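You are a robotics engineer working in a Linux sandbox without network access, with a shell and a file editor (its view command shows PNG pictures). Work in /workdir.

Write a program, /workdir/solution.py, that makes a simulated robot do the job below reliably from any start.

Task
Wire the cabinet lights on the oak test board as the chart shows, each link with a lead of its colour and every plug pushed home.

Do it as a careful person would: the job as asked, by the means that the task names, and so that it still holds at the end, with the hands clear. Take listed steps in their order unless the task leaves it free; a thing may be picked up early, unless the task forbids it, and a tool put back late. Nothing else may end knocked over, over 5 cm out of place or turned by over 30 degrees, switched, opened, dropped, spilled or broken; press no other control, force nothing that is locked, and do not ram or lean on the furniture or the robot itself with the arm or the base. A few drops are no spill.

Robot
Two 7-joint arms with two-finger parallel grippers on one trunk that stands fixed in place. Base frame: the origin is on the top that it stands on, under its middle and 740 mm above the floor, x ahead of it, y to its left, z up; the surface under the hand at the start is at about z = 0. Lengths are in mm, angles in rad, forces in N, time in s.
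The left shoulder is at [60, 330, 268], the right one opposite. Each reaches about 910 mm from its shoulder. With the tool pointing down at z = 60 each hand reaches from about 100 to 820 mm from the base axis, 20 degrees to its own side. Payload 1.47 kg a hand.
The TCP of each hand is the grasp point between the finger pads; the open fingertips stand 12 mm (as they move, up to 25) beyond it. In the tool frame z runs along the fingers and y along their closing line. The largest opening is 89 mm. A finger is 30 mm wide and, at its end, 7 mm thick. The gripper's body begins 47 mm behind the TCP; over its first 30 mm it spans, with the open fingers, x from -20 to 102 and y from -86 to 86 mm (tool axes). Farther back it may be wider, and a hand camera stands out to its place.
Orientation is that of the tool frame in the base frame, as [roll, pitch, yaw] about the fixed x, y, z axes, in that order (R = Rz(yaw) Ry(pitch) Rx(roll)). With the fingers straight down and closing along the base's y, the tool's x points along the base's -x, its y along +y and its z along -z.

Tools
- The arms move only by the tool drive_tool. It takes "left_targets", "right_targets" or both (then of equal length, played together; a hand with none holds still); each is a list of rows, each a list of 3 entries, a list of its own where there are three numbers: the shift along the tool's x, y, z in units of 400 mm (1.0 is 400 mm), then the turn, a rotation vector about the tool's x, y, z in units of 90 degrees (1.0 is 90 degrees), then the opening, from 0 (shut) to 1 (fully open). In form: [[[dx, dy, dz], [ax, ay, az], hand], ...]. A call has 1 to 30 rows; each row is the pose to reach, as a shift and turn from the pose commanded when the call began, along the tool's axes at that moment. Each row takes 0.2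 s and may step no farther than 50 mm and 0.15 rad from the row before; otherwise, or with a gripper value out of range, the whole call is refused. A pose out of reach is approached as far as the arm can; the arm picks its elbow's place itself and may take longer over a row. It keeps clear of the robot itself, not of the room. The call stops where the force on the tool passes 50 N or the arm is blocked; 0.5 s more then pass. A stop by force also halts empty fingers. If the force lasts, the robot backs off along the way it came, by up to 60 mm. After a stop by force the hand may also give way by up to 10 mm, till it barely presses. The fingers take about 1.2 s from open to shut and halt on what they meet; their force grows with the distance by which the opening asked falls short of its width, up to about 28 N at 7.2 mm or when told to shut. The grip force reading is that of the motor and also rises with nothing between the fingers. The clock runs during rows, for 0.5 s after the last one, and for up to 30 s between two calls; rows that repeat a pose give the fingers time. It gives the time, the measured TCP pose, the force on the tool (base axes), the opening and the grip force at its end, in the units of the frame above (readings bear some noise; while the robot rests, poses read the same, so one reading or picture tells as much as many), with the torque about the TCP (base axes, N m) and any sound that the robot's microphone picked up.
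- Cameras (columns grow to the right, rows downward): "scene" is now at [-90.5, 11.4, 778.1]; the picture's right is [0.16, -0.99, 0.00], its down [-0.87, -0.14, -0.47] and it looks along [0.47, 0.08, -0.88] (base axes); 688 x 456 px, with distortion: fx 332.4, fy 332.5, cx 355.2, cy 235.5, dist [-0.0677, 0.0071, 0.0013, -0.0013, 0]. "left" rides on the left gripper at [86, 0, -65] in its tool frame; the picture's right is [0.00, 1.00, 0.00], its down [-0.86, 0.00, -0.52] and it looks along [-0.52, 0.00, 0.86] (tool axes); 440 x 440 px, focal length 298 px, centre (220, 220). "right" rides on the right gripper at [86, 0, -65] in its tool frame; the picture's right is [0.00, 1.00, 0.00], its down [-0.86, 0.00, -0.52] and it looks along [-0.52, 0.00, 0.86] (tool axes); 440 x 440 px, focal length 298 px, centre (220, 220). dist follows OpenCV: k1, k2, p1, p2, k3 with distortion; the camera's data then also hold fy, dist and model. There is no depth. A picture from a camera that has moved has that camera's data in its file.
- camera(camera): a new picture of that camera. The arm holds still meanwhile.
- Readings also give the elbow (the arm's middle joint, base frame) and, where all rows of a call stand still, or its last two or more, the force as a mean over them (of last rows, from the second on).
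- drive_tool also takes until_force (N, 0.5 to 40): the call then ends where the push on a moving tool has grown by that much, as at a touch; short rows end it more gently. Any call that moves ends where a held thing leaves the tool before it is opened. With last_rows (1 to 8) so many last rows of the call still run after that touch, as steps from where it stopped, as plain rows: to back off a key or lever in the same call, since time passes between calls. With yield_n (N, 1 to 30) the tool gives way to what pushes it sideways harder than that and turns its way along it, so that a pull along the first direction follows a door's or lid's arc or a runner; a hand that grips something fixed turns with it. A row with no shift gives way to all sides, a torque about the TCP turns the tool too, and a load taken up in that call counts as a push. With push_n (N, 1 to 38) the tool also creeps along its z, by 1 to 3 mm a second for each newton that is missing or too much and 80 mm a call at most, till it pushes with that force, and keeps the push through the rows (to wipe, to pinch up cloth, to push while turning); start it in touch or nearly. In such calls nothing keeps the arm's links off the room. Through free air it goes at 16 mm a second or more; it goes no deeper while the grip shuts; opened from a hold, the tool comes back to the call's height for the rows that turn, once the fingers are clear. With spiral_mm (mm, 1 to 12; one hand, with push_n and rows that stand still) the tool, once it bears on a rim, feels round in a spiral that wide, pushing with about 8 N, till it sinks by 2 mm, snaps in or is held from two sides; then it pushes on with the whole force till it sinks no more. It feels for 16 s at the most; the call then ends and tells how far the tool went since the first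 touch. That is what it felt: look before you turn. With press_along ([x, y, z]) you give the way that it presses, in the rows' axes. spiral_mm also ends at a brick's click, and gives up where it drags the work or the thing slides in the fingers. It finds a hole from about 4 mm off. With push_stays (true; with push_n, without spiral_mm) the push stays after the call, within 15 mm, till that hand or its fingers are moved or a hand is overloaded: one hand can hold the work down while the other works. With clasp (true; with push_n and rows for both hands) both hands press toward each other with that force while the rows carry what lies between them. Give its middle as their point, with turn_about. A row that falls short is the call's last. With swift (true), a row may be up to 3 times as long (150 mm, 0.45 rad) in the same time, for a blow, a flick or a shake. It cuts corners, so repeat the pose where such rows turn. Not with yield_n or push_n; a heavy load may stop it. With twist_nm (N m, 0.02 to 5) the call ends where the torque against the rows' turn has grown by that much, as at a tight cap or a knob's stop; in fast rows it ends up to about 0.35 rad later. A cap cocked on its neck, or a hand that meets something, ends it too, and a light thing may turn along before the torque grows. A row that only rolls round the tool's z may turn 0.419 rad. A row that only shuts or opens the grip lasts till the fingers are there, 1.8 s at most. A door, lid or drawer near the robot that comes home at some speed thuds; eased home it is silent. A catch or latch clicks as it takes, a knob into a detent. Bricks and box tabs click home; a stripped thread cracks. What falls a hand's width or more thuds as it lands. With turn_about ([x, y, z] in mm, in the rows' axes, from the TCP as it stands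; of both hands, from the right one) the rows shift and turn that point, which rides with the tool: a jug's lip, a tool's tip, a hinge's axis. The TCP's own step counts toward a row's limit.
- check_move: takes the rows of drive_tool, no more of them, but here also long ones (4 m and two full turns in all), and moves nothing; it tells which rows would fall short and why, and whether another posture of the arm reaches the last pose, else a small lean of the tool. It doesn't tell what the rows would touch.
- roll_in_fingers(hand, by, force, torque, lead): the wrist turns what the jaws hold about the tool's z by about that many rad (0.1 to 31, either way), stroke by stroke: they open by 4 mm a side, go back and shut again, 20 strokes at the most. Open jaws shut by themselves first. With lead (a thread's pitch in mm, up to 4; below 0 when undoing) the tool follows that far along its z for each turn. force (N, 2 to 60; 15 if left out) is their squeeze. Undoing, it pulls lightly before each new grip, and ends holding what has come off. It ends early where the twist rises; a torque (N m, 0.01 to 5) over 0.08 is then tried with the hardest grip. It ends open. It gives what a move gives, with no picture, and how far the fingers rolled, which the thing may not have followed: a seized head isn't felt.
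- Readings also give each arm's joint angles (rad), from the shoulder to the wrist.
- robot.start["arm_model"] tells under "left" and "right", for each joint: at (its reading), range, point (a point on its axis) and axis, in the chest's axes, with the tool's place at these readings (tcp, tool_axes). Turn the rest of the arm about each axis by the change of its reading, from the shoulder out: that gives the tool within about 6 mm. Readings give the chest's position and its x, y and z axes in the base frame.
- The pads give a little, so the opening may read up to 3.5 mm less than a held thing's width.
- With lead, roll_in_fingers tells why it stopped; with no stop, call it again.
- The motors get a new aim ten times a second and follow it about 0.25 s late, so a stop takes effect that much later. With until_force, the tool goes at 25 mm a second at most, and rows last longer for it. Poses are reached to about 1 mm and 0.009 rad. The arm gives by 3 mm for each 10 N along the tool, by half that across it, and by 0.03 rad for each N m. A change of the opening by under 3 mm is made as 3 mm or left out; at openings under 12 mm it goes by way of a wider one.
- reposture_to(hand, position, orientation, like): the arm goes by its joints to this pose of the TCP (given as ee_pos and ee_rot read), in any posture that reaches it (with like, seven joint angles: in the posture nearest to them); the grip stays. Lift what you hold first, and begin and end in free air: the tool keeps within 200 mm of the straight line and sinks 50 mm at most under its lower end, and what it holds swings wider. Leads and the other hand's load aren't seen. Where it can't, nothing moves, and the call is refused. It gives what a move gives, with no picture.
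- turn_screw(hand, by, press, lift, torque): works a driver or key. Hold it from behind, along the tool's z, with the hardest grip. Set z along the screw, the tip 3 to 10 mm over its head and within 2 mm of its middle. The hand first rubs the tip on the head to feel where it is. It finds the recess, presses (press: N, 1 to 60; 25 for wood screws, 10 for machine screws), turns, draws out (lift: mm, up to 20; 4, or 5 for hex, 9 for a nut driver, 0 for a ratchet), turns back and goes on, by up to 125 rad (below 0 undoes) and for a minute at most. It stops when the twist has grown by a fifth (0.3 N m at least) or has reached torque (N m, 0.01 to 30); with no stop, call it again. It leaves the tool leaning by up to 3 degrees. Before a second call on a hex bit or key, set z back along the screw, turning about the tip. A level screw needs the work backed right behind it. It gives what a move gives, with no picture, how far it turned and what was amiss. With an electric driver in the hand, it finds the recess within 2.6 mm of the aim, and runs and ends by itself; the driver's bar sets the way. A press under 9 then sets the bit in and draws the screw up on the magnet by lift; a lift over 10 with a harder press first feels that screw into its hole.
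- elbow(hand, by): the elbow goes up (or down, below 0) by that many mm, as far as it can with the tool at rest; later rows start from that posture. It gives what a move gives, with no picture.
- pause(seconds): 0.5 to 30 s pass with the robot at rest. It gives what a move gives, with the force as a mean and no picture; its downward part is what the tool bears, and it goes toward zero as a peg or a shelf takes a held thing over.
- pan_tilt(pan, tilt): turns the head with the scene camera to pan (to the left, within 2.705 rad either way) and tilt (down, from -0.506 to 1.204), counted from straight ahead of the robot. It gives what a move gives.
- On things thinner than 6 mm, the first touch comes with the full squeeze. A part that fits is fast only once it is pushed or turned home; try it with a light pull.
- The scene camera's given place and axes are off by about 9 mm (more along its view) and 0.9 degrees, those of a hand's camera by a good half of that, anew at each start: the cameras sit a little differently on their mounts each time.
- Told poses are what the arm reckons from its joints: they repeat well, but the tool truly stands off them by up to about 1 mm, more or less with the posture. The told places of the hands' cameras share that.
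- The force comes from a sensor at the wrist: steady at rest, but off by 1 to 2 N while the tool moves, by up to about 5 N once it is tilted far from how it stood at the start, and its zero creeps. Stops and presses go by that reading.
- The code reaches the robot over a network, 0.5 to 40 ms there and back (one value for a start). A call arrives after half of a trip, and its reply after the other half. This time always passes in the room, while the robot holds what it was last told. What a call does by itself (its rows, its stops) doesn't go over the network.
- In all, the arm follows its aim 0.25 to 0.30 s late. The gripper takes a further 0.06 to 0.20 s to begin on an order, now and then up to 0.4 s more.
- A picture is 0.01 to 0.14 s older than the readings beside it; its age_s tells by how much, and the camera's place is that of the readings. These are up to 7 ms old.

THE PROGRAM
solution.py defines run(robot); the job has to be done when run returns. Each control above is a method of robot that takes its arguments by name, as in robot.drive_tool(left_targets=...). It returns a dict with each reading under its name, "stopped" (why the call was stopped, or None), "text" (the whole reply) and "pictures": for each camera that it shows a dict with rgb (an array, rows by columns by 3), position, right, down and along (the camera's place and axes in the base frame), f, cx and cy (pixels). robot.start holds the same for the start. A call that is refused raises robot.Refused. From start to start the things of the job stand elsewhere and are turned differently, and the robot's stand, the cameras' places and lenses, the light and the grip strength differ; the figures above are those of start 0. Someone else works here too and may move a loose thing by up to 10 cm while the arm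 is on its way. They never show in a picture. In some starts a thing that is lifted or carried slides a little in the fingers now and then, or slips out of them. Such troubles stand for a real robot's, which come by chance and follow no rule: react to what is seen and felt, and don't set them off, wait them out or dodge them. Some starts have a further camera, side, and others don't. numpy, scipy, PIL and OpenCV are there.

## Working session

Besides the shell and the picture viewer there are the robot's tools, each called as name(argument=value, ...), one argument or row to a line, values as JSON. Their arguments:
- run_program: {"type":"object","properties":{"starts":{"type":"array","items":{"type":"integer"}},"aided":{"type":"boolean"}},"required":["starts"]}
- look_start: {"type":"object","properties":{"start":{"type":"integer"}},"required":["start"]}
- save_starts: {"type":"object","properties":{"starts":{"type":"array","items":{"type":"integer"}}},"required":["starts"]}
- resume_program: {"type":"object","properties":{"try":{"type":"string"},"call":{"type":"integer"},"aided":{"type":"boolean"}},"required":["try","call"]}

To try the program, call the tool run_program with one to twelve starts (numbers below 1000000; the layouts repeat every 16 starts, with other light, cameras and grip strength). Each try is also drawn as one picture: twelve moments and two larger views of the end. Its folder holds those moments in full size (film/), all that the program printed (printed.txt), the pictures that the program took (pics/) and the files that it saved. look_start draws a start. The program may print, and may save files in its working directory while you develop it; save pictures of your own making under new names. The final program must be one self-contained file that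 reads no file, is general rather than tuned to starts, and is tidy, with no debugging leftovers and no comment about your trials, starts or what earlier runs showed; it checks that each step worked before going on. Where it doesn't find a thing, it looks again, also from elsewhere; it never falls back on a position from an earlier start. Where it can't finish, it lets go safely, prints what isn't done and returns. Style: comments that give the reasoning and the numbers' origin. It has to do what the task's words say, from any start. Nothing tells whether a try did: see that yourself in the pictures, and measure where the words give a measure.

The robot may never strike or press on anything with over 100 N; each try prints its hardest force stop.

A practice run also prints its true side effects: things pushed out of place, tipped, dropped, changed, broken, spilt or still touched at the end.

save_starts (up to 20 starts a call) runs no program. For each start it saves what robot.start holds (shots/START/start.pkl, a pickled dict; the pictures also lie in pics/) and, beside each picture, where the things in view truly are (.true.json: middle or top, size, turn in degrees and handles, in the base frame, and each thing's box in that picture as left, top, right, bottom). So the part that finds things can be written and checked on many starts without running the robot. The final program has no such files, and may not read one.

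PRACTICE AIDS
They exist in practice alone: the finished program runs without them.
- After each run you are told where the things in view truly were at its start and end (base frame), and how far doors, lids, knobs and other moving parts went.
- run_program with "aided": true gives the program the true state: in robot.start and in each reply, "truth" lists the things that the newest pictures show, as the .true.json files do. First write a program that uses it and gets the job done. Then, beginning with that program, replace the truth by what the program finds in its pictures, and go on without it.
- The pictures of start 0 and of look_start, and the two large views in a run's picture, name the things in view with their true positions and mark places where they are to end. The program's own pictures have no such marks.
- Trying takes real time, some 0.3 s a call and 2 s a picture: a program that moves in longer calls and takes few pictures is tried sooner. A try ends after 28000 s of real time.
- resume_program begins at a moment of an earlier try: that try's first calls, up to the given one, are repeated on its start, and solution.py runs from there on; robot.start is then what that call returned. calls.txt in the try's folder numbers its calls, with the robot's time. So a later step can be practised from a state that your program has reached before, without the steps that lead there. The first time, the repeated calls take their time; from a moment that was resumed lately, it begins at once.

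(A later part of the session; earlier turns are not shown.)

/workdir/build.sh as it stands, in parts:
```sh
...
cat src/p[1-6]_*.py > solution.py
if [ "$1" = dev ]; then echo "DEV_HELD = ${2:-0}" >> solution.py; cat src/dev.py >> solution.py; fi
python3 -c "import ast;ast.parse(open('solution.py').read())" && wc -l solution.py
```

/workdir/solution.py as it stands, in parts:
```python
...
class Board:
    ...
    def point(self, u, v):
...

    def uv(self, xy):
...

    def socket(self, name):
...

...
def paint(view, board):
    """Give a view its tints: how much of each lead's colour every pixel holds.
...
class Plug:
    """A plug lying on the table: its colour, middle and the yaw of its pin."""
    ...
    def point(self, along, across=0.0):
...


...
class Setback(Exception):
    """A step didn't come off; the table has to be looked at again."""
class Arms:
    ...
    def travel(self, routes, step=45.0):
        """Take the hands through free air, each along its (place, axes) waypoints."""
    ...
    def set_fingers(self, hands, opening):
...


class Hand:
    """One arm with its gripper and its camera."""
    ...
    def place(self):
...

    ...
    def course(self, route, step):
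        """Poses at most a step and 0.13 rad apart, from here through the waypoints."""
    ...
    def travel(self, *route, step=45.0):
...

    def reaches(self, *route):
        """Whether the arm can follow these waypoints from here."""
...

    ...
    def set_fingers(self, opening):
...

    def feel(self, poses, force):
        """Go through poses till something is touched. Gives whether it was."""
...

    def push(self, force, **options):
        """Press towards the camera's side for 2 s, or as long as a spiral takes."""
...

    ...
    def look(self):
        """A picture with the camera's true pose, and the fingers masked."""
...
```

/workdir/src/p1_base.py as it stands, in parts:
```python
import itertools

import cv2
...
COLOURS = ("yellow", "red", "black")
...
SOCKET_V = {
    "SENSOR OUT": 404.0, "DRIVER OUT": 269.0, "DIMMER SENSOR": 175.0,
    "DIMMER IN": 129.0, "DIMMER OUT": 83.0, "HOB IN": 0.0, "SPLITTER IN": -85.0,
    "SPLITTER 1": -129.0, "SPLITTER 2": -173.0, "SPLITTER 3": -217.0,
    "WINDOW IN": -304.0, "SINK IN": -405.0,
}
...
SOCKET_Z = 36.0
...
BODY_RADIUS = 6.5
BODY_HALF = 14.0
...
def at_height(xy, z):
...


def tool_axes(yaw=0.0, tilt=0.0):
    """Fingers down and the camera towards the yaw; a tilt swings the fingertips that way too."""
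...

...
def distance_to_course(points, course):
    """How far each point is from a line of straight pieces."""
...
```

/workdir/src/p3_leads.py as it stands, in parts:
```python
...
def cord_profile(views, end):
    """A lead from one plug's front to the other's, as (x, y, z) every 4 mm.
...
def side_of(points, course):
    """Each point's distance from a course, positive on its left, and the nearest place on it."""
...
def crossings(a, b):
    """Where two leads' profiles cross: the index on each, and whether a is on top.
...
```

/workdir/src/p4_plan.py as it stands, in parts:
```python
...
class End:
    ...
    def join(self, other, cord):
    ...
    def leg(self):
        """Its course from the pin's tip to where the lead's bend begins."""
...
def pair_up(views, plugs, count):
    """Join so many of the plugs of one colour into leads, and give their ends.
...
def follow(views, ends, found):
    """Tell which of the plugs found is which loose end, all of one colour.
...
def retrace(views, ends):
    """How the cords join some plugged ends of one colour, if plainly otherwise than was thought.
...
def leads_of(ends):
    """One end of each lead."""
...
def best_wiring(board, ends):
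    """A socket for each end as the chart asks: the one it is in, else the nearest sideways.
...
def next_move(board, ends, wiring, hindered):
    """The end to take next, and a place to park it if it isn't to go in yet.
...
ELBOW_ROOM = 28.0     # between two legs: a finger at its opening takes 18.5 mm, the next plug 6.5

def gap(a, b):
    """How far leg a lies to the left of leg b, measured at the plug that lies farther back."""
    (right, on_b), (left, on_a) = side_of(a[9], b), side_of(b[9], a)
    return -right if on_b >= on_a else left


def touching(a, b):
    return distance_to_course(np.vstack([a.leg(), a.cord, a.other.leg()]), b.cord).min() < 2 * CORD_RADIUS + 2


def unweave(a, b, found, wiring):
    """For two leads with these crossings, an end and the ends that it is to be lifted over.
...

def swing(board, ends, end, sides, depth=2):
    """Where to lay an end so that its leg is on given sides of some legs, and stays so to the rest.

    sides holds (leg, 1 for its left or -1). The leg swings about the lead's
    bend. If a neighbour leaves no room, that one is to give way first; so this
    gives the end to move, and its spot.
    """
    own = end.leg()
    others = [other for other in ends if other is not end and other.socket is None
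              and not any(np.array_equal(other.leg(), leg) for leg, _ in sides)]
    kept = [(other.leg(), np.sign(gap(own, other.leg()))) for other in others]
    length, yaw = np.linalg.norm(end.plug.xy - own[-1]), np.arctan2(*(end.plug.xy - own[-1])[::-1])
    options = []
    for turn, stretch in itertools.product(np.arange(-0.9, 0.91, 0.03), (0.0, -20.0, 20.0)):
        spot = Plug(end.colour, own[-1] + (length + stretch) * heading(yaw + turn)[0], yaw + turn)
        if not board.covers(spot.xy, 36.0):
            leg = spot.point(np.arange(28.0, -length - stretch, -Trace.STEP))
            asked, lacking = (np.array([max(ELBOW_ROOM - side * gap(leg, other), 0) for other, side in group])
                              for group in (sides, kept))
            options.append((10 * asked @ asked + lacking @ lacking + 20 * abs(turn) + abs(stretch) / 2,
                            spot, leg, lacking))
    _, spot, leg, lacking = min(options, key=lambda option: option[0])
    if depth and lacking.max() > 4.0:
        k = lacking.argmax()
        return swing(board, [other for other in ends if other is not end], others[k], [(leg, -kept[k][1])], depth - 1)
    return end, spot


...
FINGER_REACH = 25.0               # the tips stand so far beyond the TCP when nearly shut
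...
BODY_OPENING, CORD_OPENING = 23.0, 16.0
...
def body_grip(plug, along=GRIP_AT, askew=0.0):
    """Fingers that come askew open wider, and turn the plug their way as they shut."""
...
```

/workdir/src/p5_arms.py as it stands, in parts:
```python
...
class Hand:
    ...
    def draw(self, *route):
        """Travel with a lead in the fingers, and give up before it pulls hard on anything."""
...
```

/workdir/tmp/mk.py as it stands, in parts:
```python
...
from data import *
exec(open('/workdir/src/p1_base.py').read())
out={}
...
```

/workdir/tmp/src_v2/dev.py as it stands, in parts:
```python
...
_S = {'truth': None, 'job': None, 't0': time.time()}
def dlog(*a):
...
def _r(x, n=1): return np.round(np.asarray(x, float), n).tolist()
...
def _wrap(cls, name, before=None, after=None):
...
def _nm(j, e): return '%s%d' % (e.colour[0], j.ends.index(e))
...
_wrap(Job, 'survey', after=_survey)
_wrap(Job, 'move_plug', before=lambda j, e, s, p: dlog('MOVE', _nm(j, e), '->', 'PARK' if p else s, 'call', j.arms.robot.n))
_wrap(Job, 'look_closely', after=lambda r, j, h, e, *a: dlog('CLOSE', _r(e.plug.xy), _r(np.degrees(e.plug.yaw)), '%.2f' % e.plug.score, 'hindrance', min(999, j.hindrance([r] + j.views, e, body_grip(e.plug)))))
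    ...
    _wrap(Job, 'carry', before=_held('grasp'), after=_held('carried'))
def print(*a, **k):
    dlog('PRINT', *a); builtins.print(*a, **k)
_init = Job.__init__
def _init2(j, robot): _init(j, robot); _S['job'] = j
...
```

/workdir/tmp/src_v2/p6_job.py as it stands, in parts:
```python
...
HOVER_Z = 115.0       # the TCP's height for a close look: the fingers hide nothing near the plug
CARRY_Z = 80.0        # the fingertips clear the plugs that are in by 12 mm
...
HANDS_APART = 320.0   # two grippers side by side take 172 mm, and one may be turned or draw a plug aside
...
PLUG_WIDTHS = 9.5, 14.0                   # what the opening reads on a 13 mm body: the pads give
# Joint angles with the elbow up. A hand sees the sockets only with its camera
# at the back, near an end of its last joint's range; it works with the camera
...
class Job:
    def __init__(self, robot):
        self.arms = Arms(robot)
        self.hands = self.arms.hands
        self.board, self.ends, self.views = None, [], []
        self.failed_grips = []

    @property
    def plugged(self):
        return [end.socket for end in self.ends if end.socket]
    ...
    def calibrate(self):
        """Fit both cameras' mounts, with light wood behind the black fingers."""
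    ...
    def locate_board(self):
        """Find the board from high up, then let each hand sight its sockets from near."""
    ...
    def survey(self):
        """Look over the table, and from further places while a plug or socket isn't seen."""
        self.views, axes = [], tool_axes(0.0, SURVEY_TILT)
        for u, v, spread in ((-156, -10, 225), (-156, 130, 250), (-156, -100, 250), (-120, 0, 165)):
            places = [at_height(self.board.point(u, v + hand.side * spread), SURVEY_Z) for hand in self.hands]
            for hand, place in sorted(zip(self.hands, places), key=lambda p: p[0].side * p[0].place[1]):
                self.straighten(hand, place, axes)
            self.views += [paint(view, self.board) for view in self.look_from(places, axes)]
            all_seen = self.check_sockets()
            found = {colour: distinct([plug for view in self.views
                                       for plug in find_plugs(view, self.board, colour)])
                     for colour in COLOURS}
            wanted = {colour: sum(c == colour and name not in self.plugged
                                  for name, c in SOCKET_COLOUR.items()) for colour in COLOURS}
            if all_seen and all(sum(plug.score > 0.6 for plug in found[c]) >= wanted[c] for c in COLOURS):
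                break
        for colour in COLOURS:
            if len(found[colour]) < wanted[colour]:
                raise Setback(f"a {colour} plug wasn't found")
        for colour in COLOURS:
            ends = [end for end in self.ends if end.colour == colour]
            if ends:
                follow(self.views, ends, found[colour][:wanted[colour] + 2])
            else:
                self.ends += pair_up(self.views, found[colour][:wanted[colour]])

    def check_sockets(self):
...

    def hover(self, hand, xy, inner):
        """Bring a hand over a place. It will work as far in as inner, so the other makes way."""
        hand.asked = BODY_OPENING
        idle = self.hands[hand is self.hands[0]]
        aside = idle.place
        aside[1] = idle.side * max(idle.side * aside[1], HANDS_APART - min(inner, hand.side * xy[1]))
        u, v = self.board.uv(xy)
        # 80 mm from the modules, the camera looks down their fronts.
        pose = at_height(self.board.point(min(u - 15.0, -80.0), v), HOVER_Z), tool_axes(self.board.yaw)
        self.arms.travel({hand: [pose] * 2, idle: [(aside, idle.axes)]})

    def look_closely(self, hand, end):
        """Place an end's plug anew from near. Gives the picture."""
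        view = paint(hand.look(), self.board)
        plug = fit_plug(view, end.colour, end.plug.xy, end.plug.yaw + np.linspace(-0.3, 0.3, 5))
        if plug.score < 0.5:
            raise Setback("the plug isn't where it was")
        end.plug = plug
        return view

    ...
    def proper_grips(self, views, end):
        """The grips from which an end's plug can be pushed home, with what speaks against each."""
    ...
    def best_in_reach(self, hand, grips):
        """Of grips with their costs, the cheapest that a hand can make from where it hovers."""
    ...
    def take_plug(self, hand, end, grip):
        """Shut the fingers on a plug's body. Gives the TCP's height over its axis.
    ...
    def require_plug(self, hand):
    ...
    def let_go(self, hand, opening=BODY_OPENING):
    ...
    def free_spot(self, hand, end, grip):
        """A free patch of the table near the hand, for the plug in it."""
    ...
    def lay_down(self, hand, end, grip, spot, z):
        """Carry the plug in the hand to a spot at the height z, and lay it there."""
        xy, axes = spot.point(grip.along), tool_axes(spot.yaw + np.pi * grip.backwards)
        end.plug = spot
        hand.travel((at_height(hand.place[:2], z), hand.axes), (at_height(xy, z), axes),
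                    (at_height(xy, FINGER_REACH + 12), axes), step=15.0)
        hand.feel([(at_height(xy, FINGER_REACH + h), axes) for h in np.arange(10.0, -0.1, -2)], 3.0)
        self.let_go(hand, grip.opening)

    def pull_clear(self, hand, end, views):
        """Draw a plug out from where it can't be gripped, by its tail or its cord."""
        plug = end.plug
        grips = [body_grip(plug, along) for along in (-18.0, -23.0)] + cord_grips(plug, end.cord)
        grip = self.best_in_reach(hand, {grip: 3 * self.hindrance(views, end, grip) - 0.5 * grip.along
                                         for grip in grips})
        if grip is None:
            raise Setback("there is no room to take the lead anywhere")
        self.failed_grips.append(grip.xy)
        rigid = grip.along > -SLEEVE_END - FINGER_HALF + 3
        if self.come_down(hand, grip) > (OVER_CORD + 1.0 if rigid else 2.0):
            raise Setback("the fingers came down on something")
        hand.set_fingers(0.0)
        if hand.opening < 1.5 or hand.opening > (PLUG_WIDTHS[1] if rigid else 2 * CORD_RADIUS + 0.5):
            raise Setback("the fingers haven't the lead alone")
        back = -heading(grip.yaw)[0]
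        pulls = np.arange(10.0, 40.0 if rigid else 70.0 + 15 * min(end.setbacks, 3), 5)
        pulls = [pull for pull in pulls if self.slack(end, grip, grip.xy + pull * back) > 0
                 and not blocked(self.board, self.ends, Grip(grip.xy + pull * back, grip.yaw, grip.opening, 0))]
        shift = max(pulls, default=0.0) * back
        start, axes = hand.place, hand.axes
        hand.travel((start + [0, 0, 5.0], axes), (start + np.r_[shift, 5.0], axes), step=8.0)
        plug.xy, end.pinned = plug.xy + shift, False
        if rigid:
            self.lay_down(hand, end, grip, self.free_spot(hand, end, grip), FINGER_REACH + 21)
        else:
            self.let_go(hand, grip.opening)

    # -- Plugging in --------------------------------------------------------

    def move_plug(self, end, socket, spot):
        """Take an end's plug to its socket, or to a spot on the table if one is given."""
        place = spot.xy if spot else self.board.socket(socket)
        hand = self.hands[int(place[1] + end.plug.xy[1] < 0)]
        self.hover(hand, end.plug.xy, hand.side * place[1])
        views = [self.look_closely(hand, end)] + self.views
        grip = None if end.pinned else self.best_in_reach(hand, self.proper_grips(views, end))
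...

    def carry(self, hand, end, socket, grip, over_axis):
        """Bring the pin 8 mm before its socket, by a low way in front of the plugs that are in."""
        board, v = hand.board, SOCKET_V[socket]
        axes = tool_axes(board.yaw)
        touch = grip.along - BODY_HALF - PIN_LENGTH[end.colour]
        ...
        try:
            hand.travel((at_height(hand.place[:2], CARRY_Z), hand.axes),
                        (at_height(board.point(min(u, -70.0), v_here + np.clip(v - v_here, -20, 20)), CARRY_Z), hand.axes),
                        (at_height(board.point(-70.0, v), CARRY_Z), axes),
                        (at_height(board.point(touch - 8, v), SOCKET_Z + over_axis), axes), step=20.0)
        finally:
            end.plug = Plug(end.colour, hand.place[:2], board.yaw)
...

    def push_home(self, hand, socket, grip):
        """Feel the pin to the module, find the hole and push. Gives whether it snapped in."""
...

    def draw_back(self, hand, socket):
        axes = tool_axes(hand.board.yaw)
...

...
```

View /workdir/tmp/a.png

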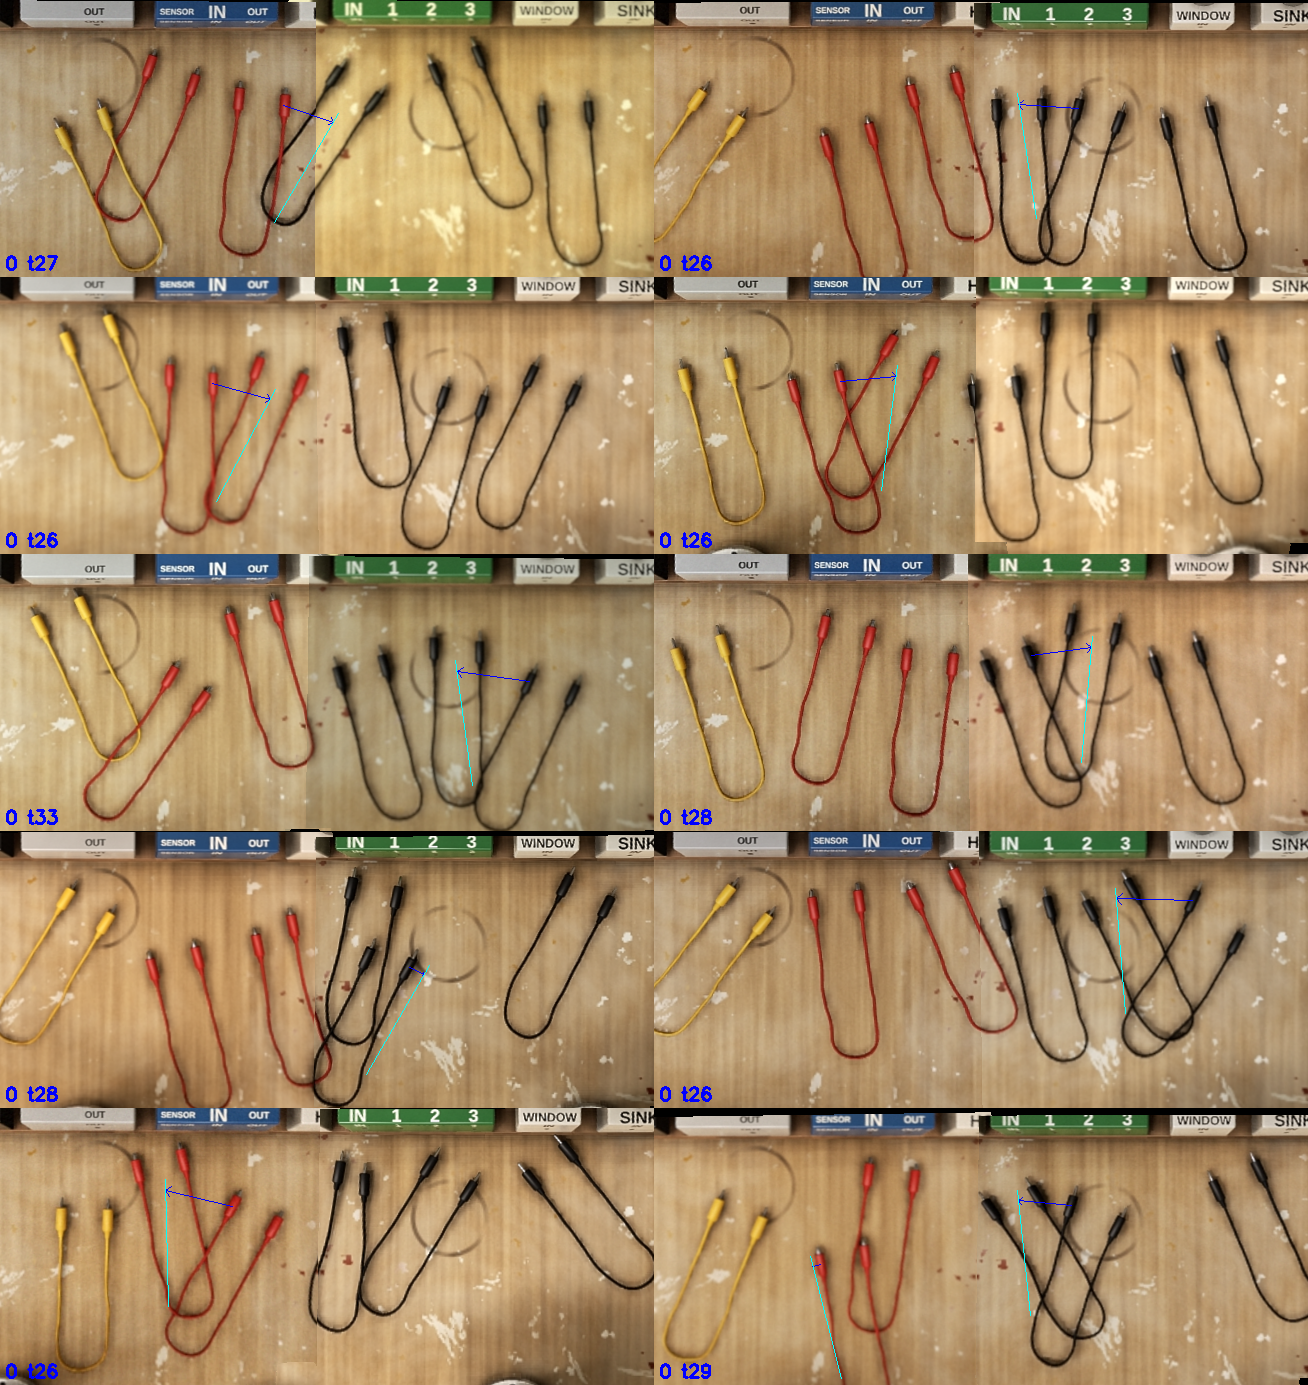

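```bash
cd /workdir; python3 - <<'E'
p=open('src/p4_plan.py').read()
a=p.index('def gap(a, b)'); b=p.index('def touching')
p=p[:a]+'''def gap(a, b, side=0):
    """How far leg a lies to the left of leg b, along the plug that lies farther back.

    Given a side (1 for left, -1 for right): how far it keeps to that side at least.
    """
    (right, on_b), (left, on_a) = side_of(a[4:13], b), side_of(b[4:13], a)
    gaps = -right if on_b.mean() >= on_a.mean() else left
    return (side * gaps).min() if side else gaps.mean()


'''+p[b:]
p=p.replace('''def swing(board, ends, end, sides, depth=2):''','''def swing(board, ends, end, sides, room=ELBOW_ROOM):''')
p=p.replace('''            asked, lacking = (np.array([max(ELBOW_ROOM - side * gap(leg, other), 0) for other, side in group])
                              for group in (sides, kept))
''','''            asked, lacking = (np.array([max(wanted - gap(leg, *other), 0) for other in group])
                              for group, wanted in ((sides, room), (kept, ELBOW_ROOM)))
''')
p=p.replace('''    if depth and lacking.max() > 4.0:
        k = lacking.argmax()
        return swing(board, [other for other in ends if other is not end], others[k], [(leg, -kept[k][1])], depth - 1)
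''','''    if lacking.max() > 4.0 and room == ELBOW_ROOM:
        k = lacking.argmax()
        rest = [other for other in ends if other is not end]
        return swing(board, rest, others[k], [(leg, -kept[k][1])], ELBOW_ROOM + 8)
''')
open('src/p4_plan.py','w').write(p)

s=open('src/p6_job.py').read()
s=s.replace('''        self.failed_grips = []
''','''        self.failed_grips = []
        self.untangled = {}       # for two leads: how their plugs lay when nothing was left to undo
        self.untangling_moves = 0
''')
s=s.replace('''            if all_seen and all(sum(plug.score > 0.6 for plug in found[c]) >= wanted[c] for c in COLOURS):
                break
        for colour in COLOURS:
            if len(found[colour]) < wanted[colour]:
                raise Setback(f"a {colour} plug wasn't found")
        for colour in COLOURS:
            ends = [end for end in self.ends if end.colour == colour]
            if ends:
                follow(self.views, ends, found[colour][:wanted[colour] + 2])
            else:
                self.ends += pair_up(self.views, found[colour][:wanted[colour]])
''','''            # Two cords side by side can score up to 0.7.
            if all_seen and all(sum(plug.score > 0.75 for plug in found[c]) >= wanted[c] for c in COLOURS):
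                break
        for colour in COLOURS:
            ends, plugs = [end for end in self.ends if end.colour == colour], found[colour][:wanted[colour] + 1]
            if ends:
                follow(self.views, ends, plugs)
            elif len(plugs) >= wanted[colour]:
                self.ends += pair_up(self.views, plugs, wanted[colour])
            else:
                raise Setback(f"a {colour} plug wasn't found")
''')
a=s.index('    def hover('); b=s.index('    def look_closely')
s=s[:a]+'''    def hand_for(self, *places):
        """The hand on the side of some places. The other makes way for it as it goes to a pose."""
        return self.hands[int(np.mean(places, 0)[1] < 0)]

    def go_over(self, hand, pose, places):
        """Take a hand to a pose, and the other out of its way to some places."""
        idle = self.hands[hand is self.hands[0]]
        aside = idle.place
        aside[1] = idle.side * max(idle.side * aside[1], HANDS_APART - min(hand.side * p[1] for p in places))
        self.arms.travel({hand: [pose] * 2, idle: [(aside, idle.axes)]})

    def hover(self, *places):
        """Bring the nearer hand over the first of the places where it is to work."""
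        hand = self.hand_for(*places)
        hand.asked = BODY_OPENING
        u, v = self.board.uv(places[0])
        # 80 mm from the modules, the camera looks down their fronts.
        pose = at_height(self.board.point(min(u - 15.0, -80.0), v), HOVER_Z), tool_axes(self.board.yaw)
        self.go_over(hand, pose, places)
        return hand

    def look_round(self, xy):
        """Near pictures of a place from the right, the left, behind and before it."""
        hand, views = self.hand_for(xy), []
        for dx, dy, tilt in ((30, -90, 0.0), (30, 90, 0.0), (-50, 0, 0.0), (90, 0, -0.2)):
            pose = at_height(xy + [dx, dy], 170.0), tool_axes(0.0, tilt)
            if hand.reaches(pose):
                self.go_over(hand, pose, [pose[0]])
                views.append(paint(hand.look(), self.board))
        return views

'''+s[b:]
s=s.replace('''        """The hand on the side of some places. The other makes way for it as it goes to a pose."""
''','')
s=s.replace('''        hand.travel((at_height(hand.place[:2], z), hand.axes), (at_height(xy, z), axes),
                    (at_height(xy, FINGER_REACH + 12), axes), step=15.0)
''','''        hand.draw((at_height(hand.place[:2], z), hand.axes), (at_height(xy, z), axes),
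                  (at_height(xy, FINGER_REACH + 12), axes))
''')
s=s.replace('''        hand.travel((start + [0, 0, 5.0], axes), (start + np.r_[shift, 5.0], axes), step=8.0)
        plug.xy, end.pinned = plug.xy + shift, False
''','''        end.pinned = False
        hand.draw((start + [0, 0, 5.0], axes), (start + np.r_[shift, 5.0], axes))
        plug.xy = plug.xy + shift
''')
a=s.index('    # -- Plugging in'); b=s.index('    def carry(')
s=s[:a]+'''    def untangling_move(self, wiring):
        """An end and a spot for it, if two loose leads are hooked or on the wrong sides of each other."""
        loose = [end for end in leads_of(self.ends) if not end.socket and not end.other.socket]
        for a, b in itertools.combinations(loose, 2):
            plugs = np.array([end.plug.xy for end in (a, a.other, b, b.other)])
            known = np.abs(plugs - self.untangled.get((a, b), np.inf)).max() < 20.0
            if known or not touching(a, b) or self.untangling_moves >= MOST_UNTANGLING_MOVES:
                continue
            near = np.argsort(distance_to_course(a.cord, b.cord))[:12]
            views = self.look_round((a.cord[near].min(0) + a.cord[near].max(0)) / 2)
            move = len(views) > 1 and unweave(a, b, crossings(cord_profile(views, a), cord_profile(views, b)), wiring)
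            if move:
                self.untangling_moves += 1
                end, over = move
                return swing(self.board, self.ends, end,
                             [(other.leg(), -np.sign(gap(end.leg(), other.leg()))) for other in over])
            self.untangled[a, b] = plugs
        return None

    # -- Plugging in --------------------------------------------------------

    def move_plug(self, end, socket, spot):
        """Take an end's plug to its socket, or to a spot on the table if one is given."""
        hand = self.hover(end.plug.xy, spot.xy if spot else self.board.socket(socket))
        views = [self.look_closely(hand, end)] + self.views
        grip = None if end.pinned else self.best_in_reach(hand, self.proper_grips(views, end))
        if grip is None:
            self.pull_clear(hand, end, views)
            return
        over_axis = self.take_plug(hand, end, grip)
        if spot:
            # Beside its plugged partner it goes low, not to snare cords; else high, to clear other plugs.
            end.parked = bool(end.other.socket)
            self.lay_down(hand, end, grip, spot, FINGER_REACH + 21 if end.parked else CARRY_Z)
            return
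        self.carry(hand, end, socket, grip, over_axis)
        if not self.push_home(hand, socket, grip):
            self.draw_back(hand, end, grip)
            raise Setback("the plug didn't snap in")
        end.socket = socket
        end.plug = Plug(end.colour, self.board.point(-BODY_HALF, SOCKET_V[socket]), self.board.yaw)
        self.let_go(hand)

'''+s[b:]
s=s.replace('''            hand.travel((at_height(hand.place[:2], CARRY_Z), hand.axes),
                        (at_height(board.point(min(u, -70.0), v_here + np.clip(v - v_here, -20, 20)), CARRY_Z), hand.axes),
                        (at_height(board.point(-70.0, v), CARRY_Z), axes),
                        (at_height(board.point(touch - 8, v), SOCKET_Z + over_axis), axes), step=20.0)
''','''            hand.draw((at_height(hand.place[:2], CARRY_Z), hand.axes),
                      (at_height(board.point(min(u, -70.0), v_here + np.clip(v - v_here, -20, 20)), CARRY_Z), hand.axes),
                      (at_height(board.point(-70.0, v), CARRY_Z), axes),
                      (at_height(board.point(touch - 8, v), SOCKET_Z + over_axis), axes))
''')
a=s.index('    def draw_back(')
s=s[:a]+'''    def draw_back(self, hand, end, grip):
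        """Draw the plug in the hand straight out from a module, and lay it on the table."""
        end.socket = None
        hand.travel((hand.place - np.r_[25 * hand.board.into, 0], hand.axes), step=5.0)
        hand.draw((at_height(hand.board.point(-75.0, hand.board.uv(hand.place)[1]), CARRY_Z), hand.axes))
        self.lay_down(hand, end, grip, self.free_spot(hand, end, grip), CARRY_Z)

    # -- Checking -----------------------------------------------------------

    def take_in_socket(self, end):
        """Grip a plug that is in, far enough back for it to go in by 10 mm more."""
        hand = self.hover(end.plug.xy)
        grip = body_grip(Plug(end.colour, hand.board.point(-BODY_HALF, SOCKET_V[end.socket]), hand.board.yaw), -14.0)
        axes = tool_axes(grip.yaw)
        hand.travel((at_height(grip.xy, CARRY_Z), axes))
        if hand.feel(hand.course([(at_height(grip.xy, SOCKET_Z + FINGER_REACH - BODY_RADIUS), axes)], 5.0), 4.0):
            raise Setback("the fingers came down on something")
        hand.set_fingers(0.0)
        self.require_plug(hand)
        return hand, grip

    def press_home(self):
        """A plug was heard to pop but still stands in its socket: press them till one snaps."""
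        for end in self.ends:
            if self.arms.seated < len(self.plugged):
                hand, _ = self.take_in_socket(end)
                hand.push(30.0)
                self.let_go(hand)
        self.arms.seated = len(self.plugged)

    def joined_as_thought(self):
        """Trace the cords between the sockets, and where in doubt again from near."""
        for colour in COLOURS:
            ends = [end for end in self.ends if end.colour == colour]
            if retrace(self.views, ends):
                near = self.look_round(np.vstack([end.cord for end in ends]).mean(0))
                for a, b, cord in retrace(near + self.views, ends):
                    a.join(b, cord)
        wiring = best_wiring(self.board, self.ends)
        return all(end.socket == wiring[end] for end in self.ends)

    # -- The whole ----------------------------------------------------------

    def step(self):
        """Look over the table and do the next thing. Gives whether all is done."""
        self.survey()
        if len(self.plugged) == len(SOCKET_V):
            if self.arms.seated < len(self.plugged):
                self.press_home()
                return False
            if self.joined_as_thought():
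                return True
        wiring = best_wiring(self.board, self.ends)
        for end in self.ends:
            if end.socket not in (None, wiring[end]):
                print(f"The wrong lead is in {end.socket}.")
                hand, grip = self.take_in_socket(end)
                self.draw_back(hand, end, grip)
                return False
        hindered = {end: min(min(self.proper_grips(self.views, end).values()) / 800 + end.pinned, 0.6)
                    for end in self.ends if not end.socket}
        end, spot = self.untangling_move(wiring) or next_move(self.board, self.ends, wiring, hindered)
        try:
            self.move_plug(end, wiring[end], spot)
        except Setback as setback:
            end.setbacks += 1
            raise Setback(f"{wiring[end]}: {setback}")
        return False

    def clear_hands(self):
        """Put down what a hand holds, in front of the board, and lift the hands."""
        for hand in self.hands:
            if hand.asked == 0.0 and hand.opening > 1.5:
                u, v = self.board.uv(hand.place)
                xy = self.board.point(min(u, -65.0), v)
                hand.feel(hand.course([(at_height(xy, z), hand.axes) for z in (hand.place[2], FINGER_REACH)], 5.0), 5.0)
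            if hand.place[2] < HOVER_Z - 5:
                self.let_go(hand, max(BODY_OPENING, min(hand.opening + 6, Hand.WIDEST)))

    def work(self):
        for _ in range(MOST_STEPS):
            try:
                if self.hands[1].board is None:
                    self.calibrate()
                    self.locate_board()
                if self.step():
                    print("All links are plugged as the chart shows.")
                    return
            except Setback as setback:
                print(f"Setback: {setback}.")
                with contextlib.suppress(Setback):
                    self.clear_hands()
        print("Not done. Sockets still empty:", ", ".join(sorted(set(SOCKET_V) - set(self.plugged))) or "none")


def run(robot):
    Job(robot).work()
'''
s=s.replace('''# Joint angles with the elbow up.''','''MOST_STEPS, MOST_UNTANGLING_MOVES = 50, 12          # twelve plugs, and room for setbacks
# Joint angles with the elbow up.''')
open('src/p6_job.py','w').write(s)
b=open('src/p1_base.py').read()
b=b.replace("import itertools\n","import contextlib\nimport itertools\n",1)
open('src/p1_base.py','w').write(b)
d=open('src/dev.py').read()
d=d.replace("_wrap(Job, 'move_plug'","""_wrap(None, 'crossings', after=lambda r, a, b: dlog('CROSSINGS', _r(a[0], 0), _r(b[0], 0), len(a), len(b), [(int(i), int(j), bool(t)) for i, j, t in r]))
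_wrap(None, 'unweave', after=lambda r, *a: dlog('UNWEAVE', r and (_nm(_S['job'], r[0]), [_nm(_S['job'], o) for o in r[1]])))
_wrap(Job, 'move_plug'""")
d=d.replace("def print(*a, **k):\n    dlog('PRINT', *a); builtins.print(*a, **k)","def print(*a, **k):\n    dlog('PRINT', *a); _S['prints'] = _S.get('prints', 0) + 1\n    if _S['prints'] < 5 or 'Setback' not in a[0]: builtins.print(*a, **k)")
open('src/dev.py','w').write(d)
E
python3 tmp/h11.py; ./build.sh dev; python3 - <<'E'
# crude undefined-name check
import ast,builtins
t=ast.parse(open('/workdir/solution.py').read())
defined=set(dir(builtins))
for n in ast.walk(t):
    if isinstance(n,(ast.FunctionDef,ast.ClassDef)): defined.add(n.name)
    elif isinstance(n,ast.arg): defined.add(n.arg)
    elif isinstance(n,ast.Name) and isinstance(n.ctx,ast.Store): defined.add(n.id)
    elif isinstance(n,ast.alias): defined.add((n.asname or n.name).split('.')[0])
    elif isinstance(n,ast.ExceptHandler) and n.name: defined.add(n.name)
print({n.id for n in ast.walk(t) if isinstance(n,ast.Name)}-defined)
E
```

```text
0 2 [7] 2 0.4
1 10 [11] 10 0.4
2 3 [2] 3 0.4
4 4 [2] 4 0.4
5 11 [9] 11 0.4
7 10 [8] 10 0.4
8 9 [8] 10 0.7
10 10 [11] 9 0.5
12 4 [2] 4 0.4
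15 4 [2] 5 0.7
15 9 [11] 7 0.7
1680 solution.py
set()
```

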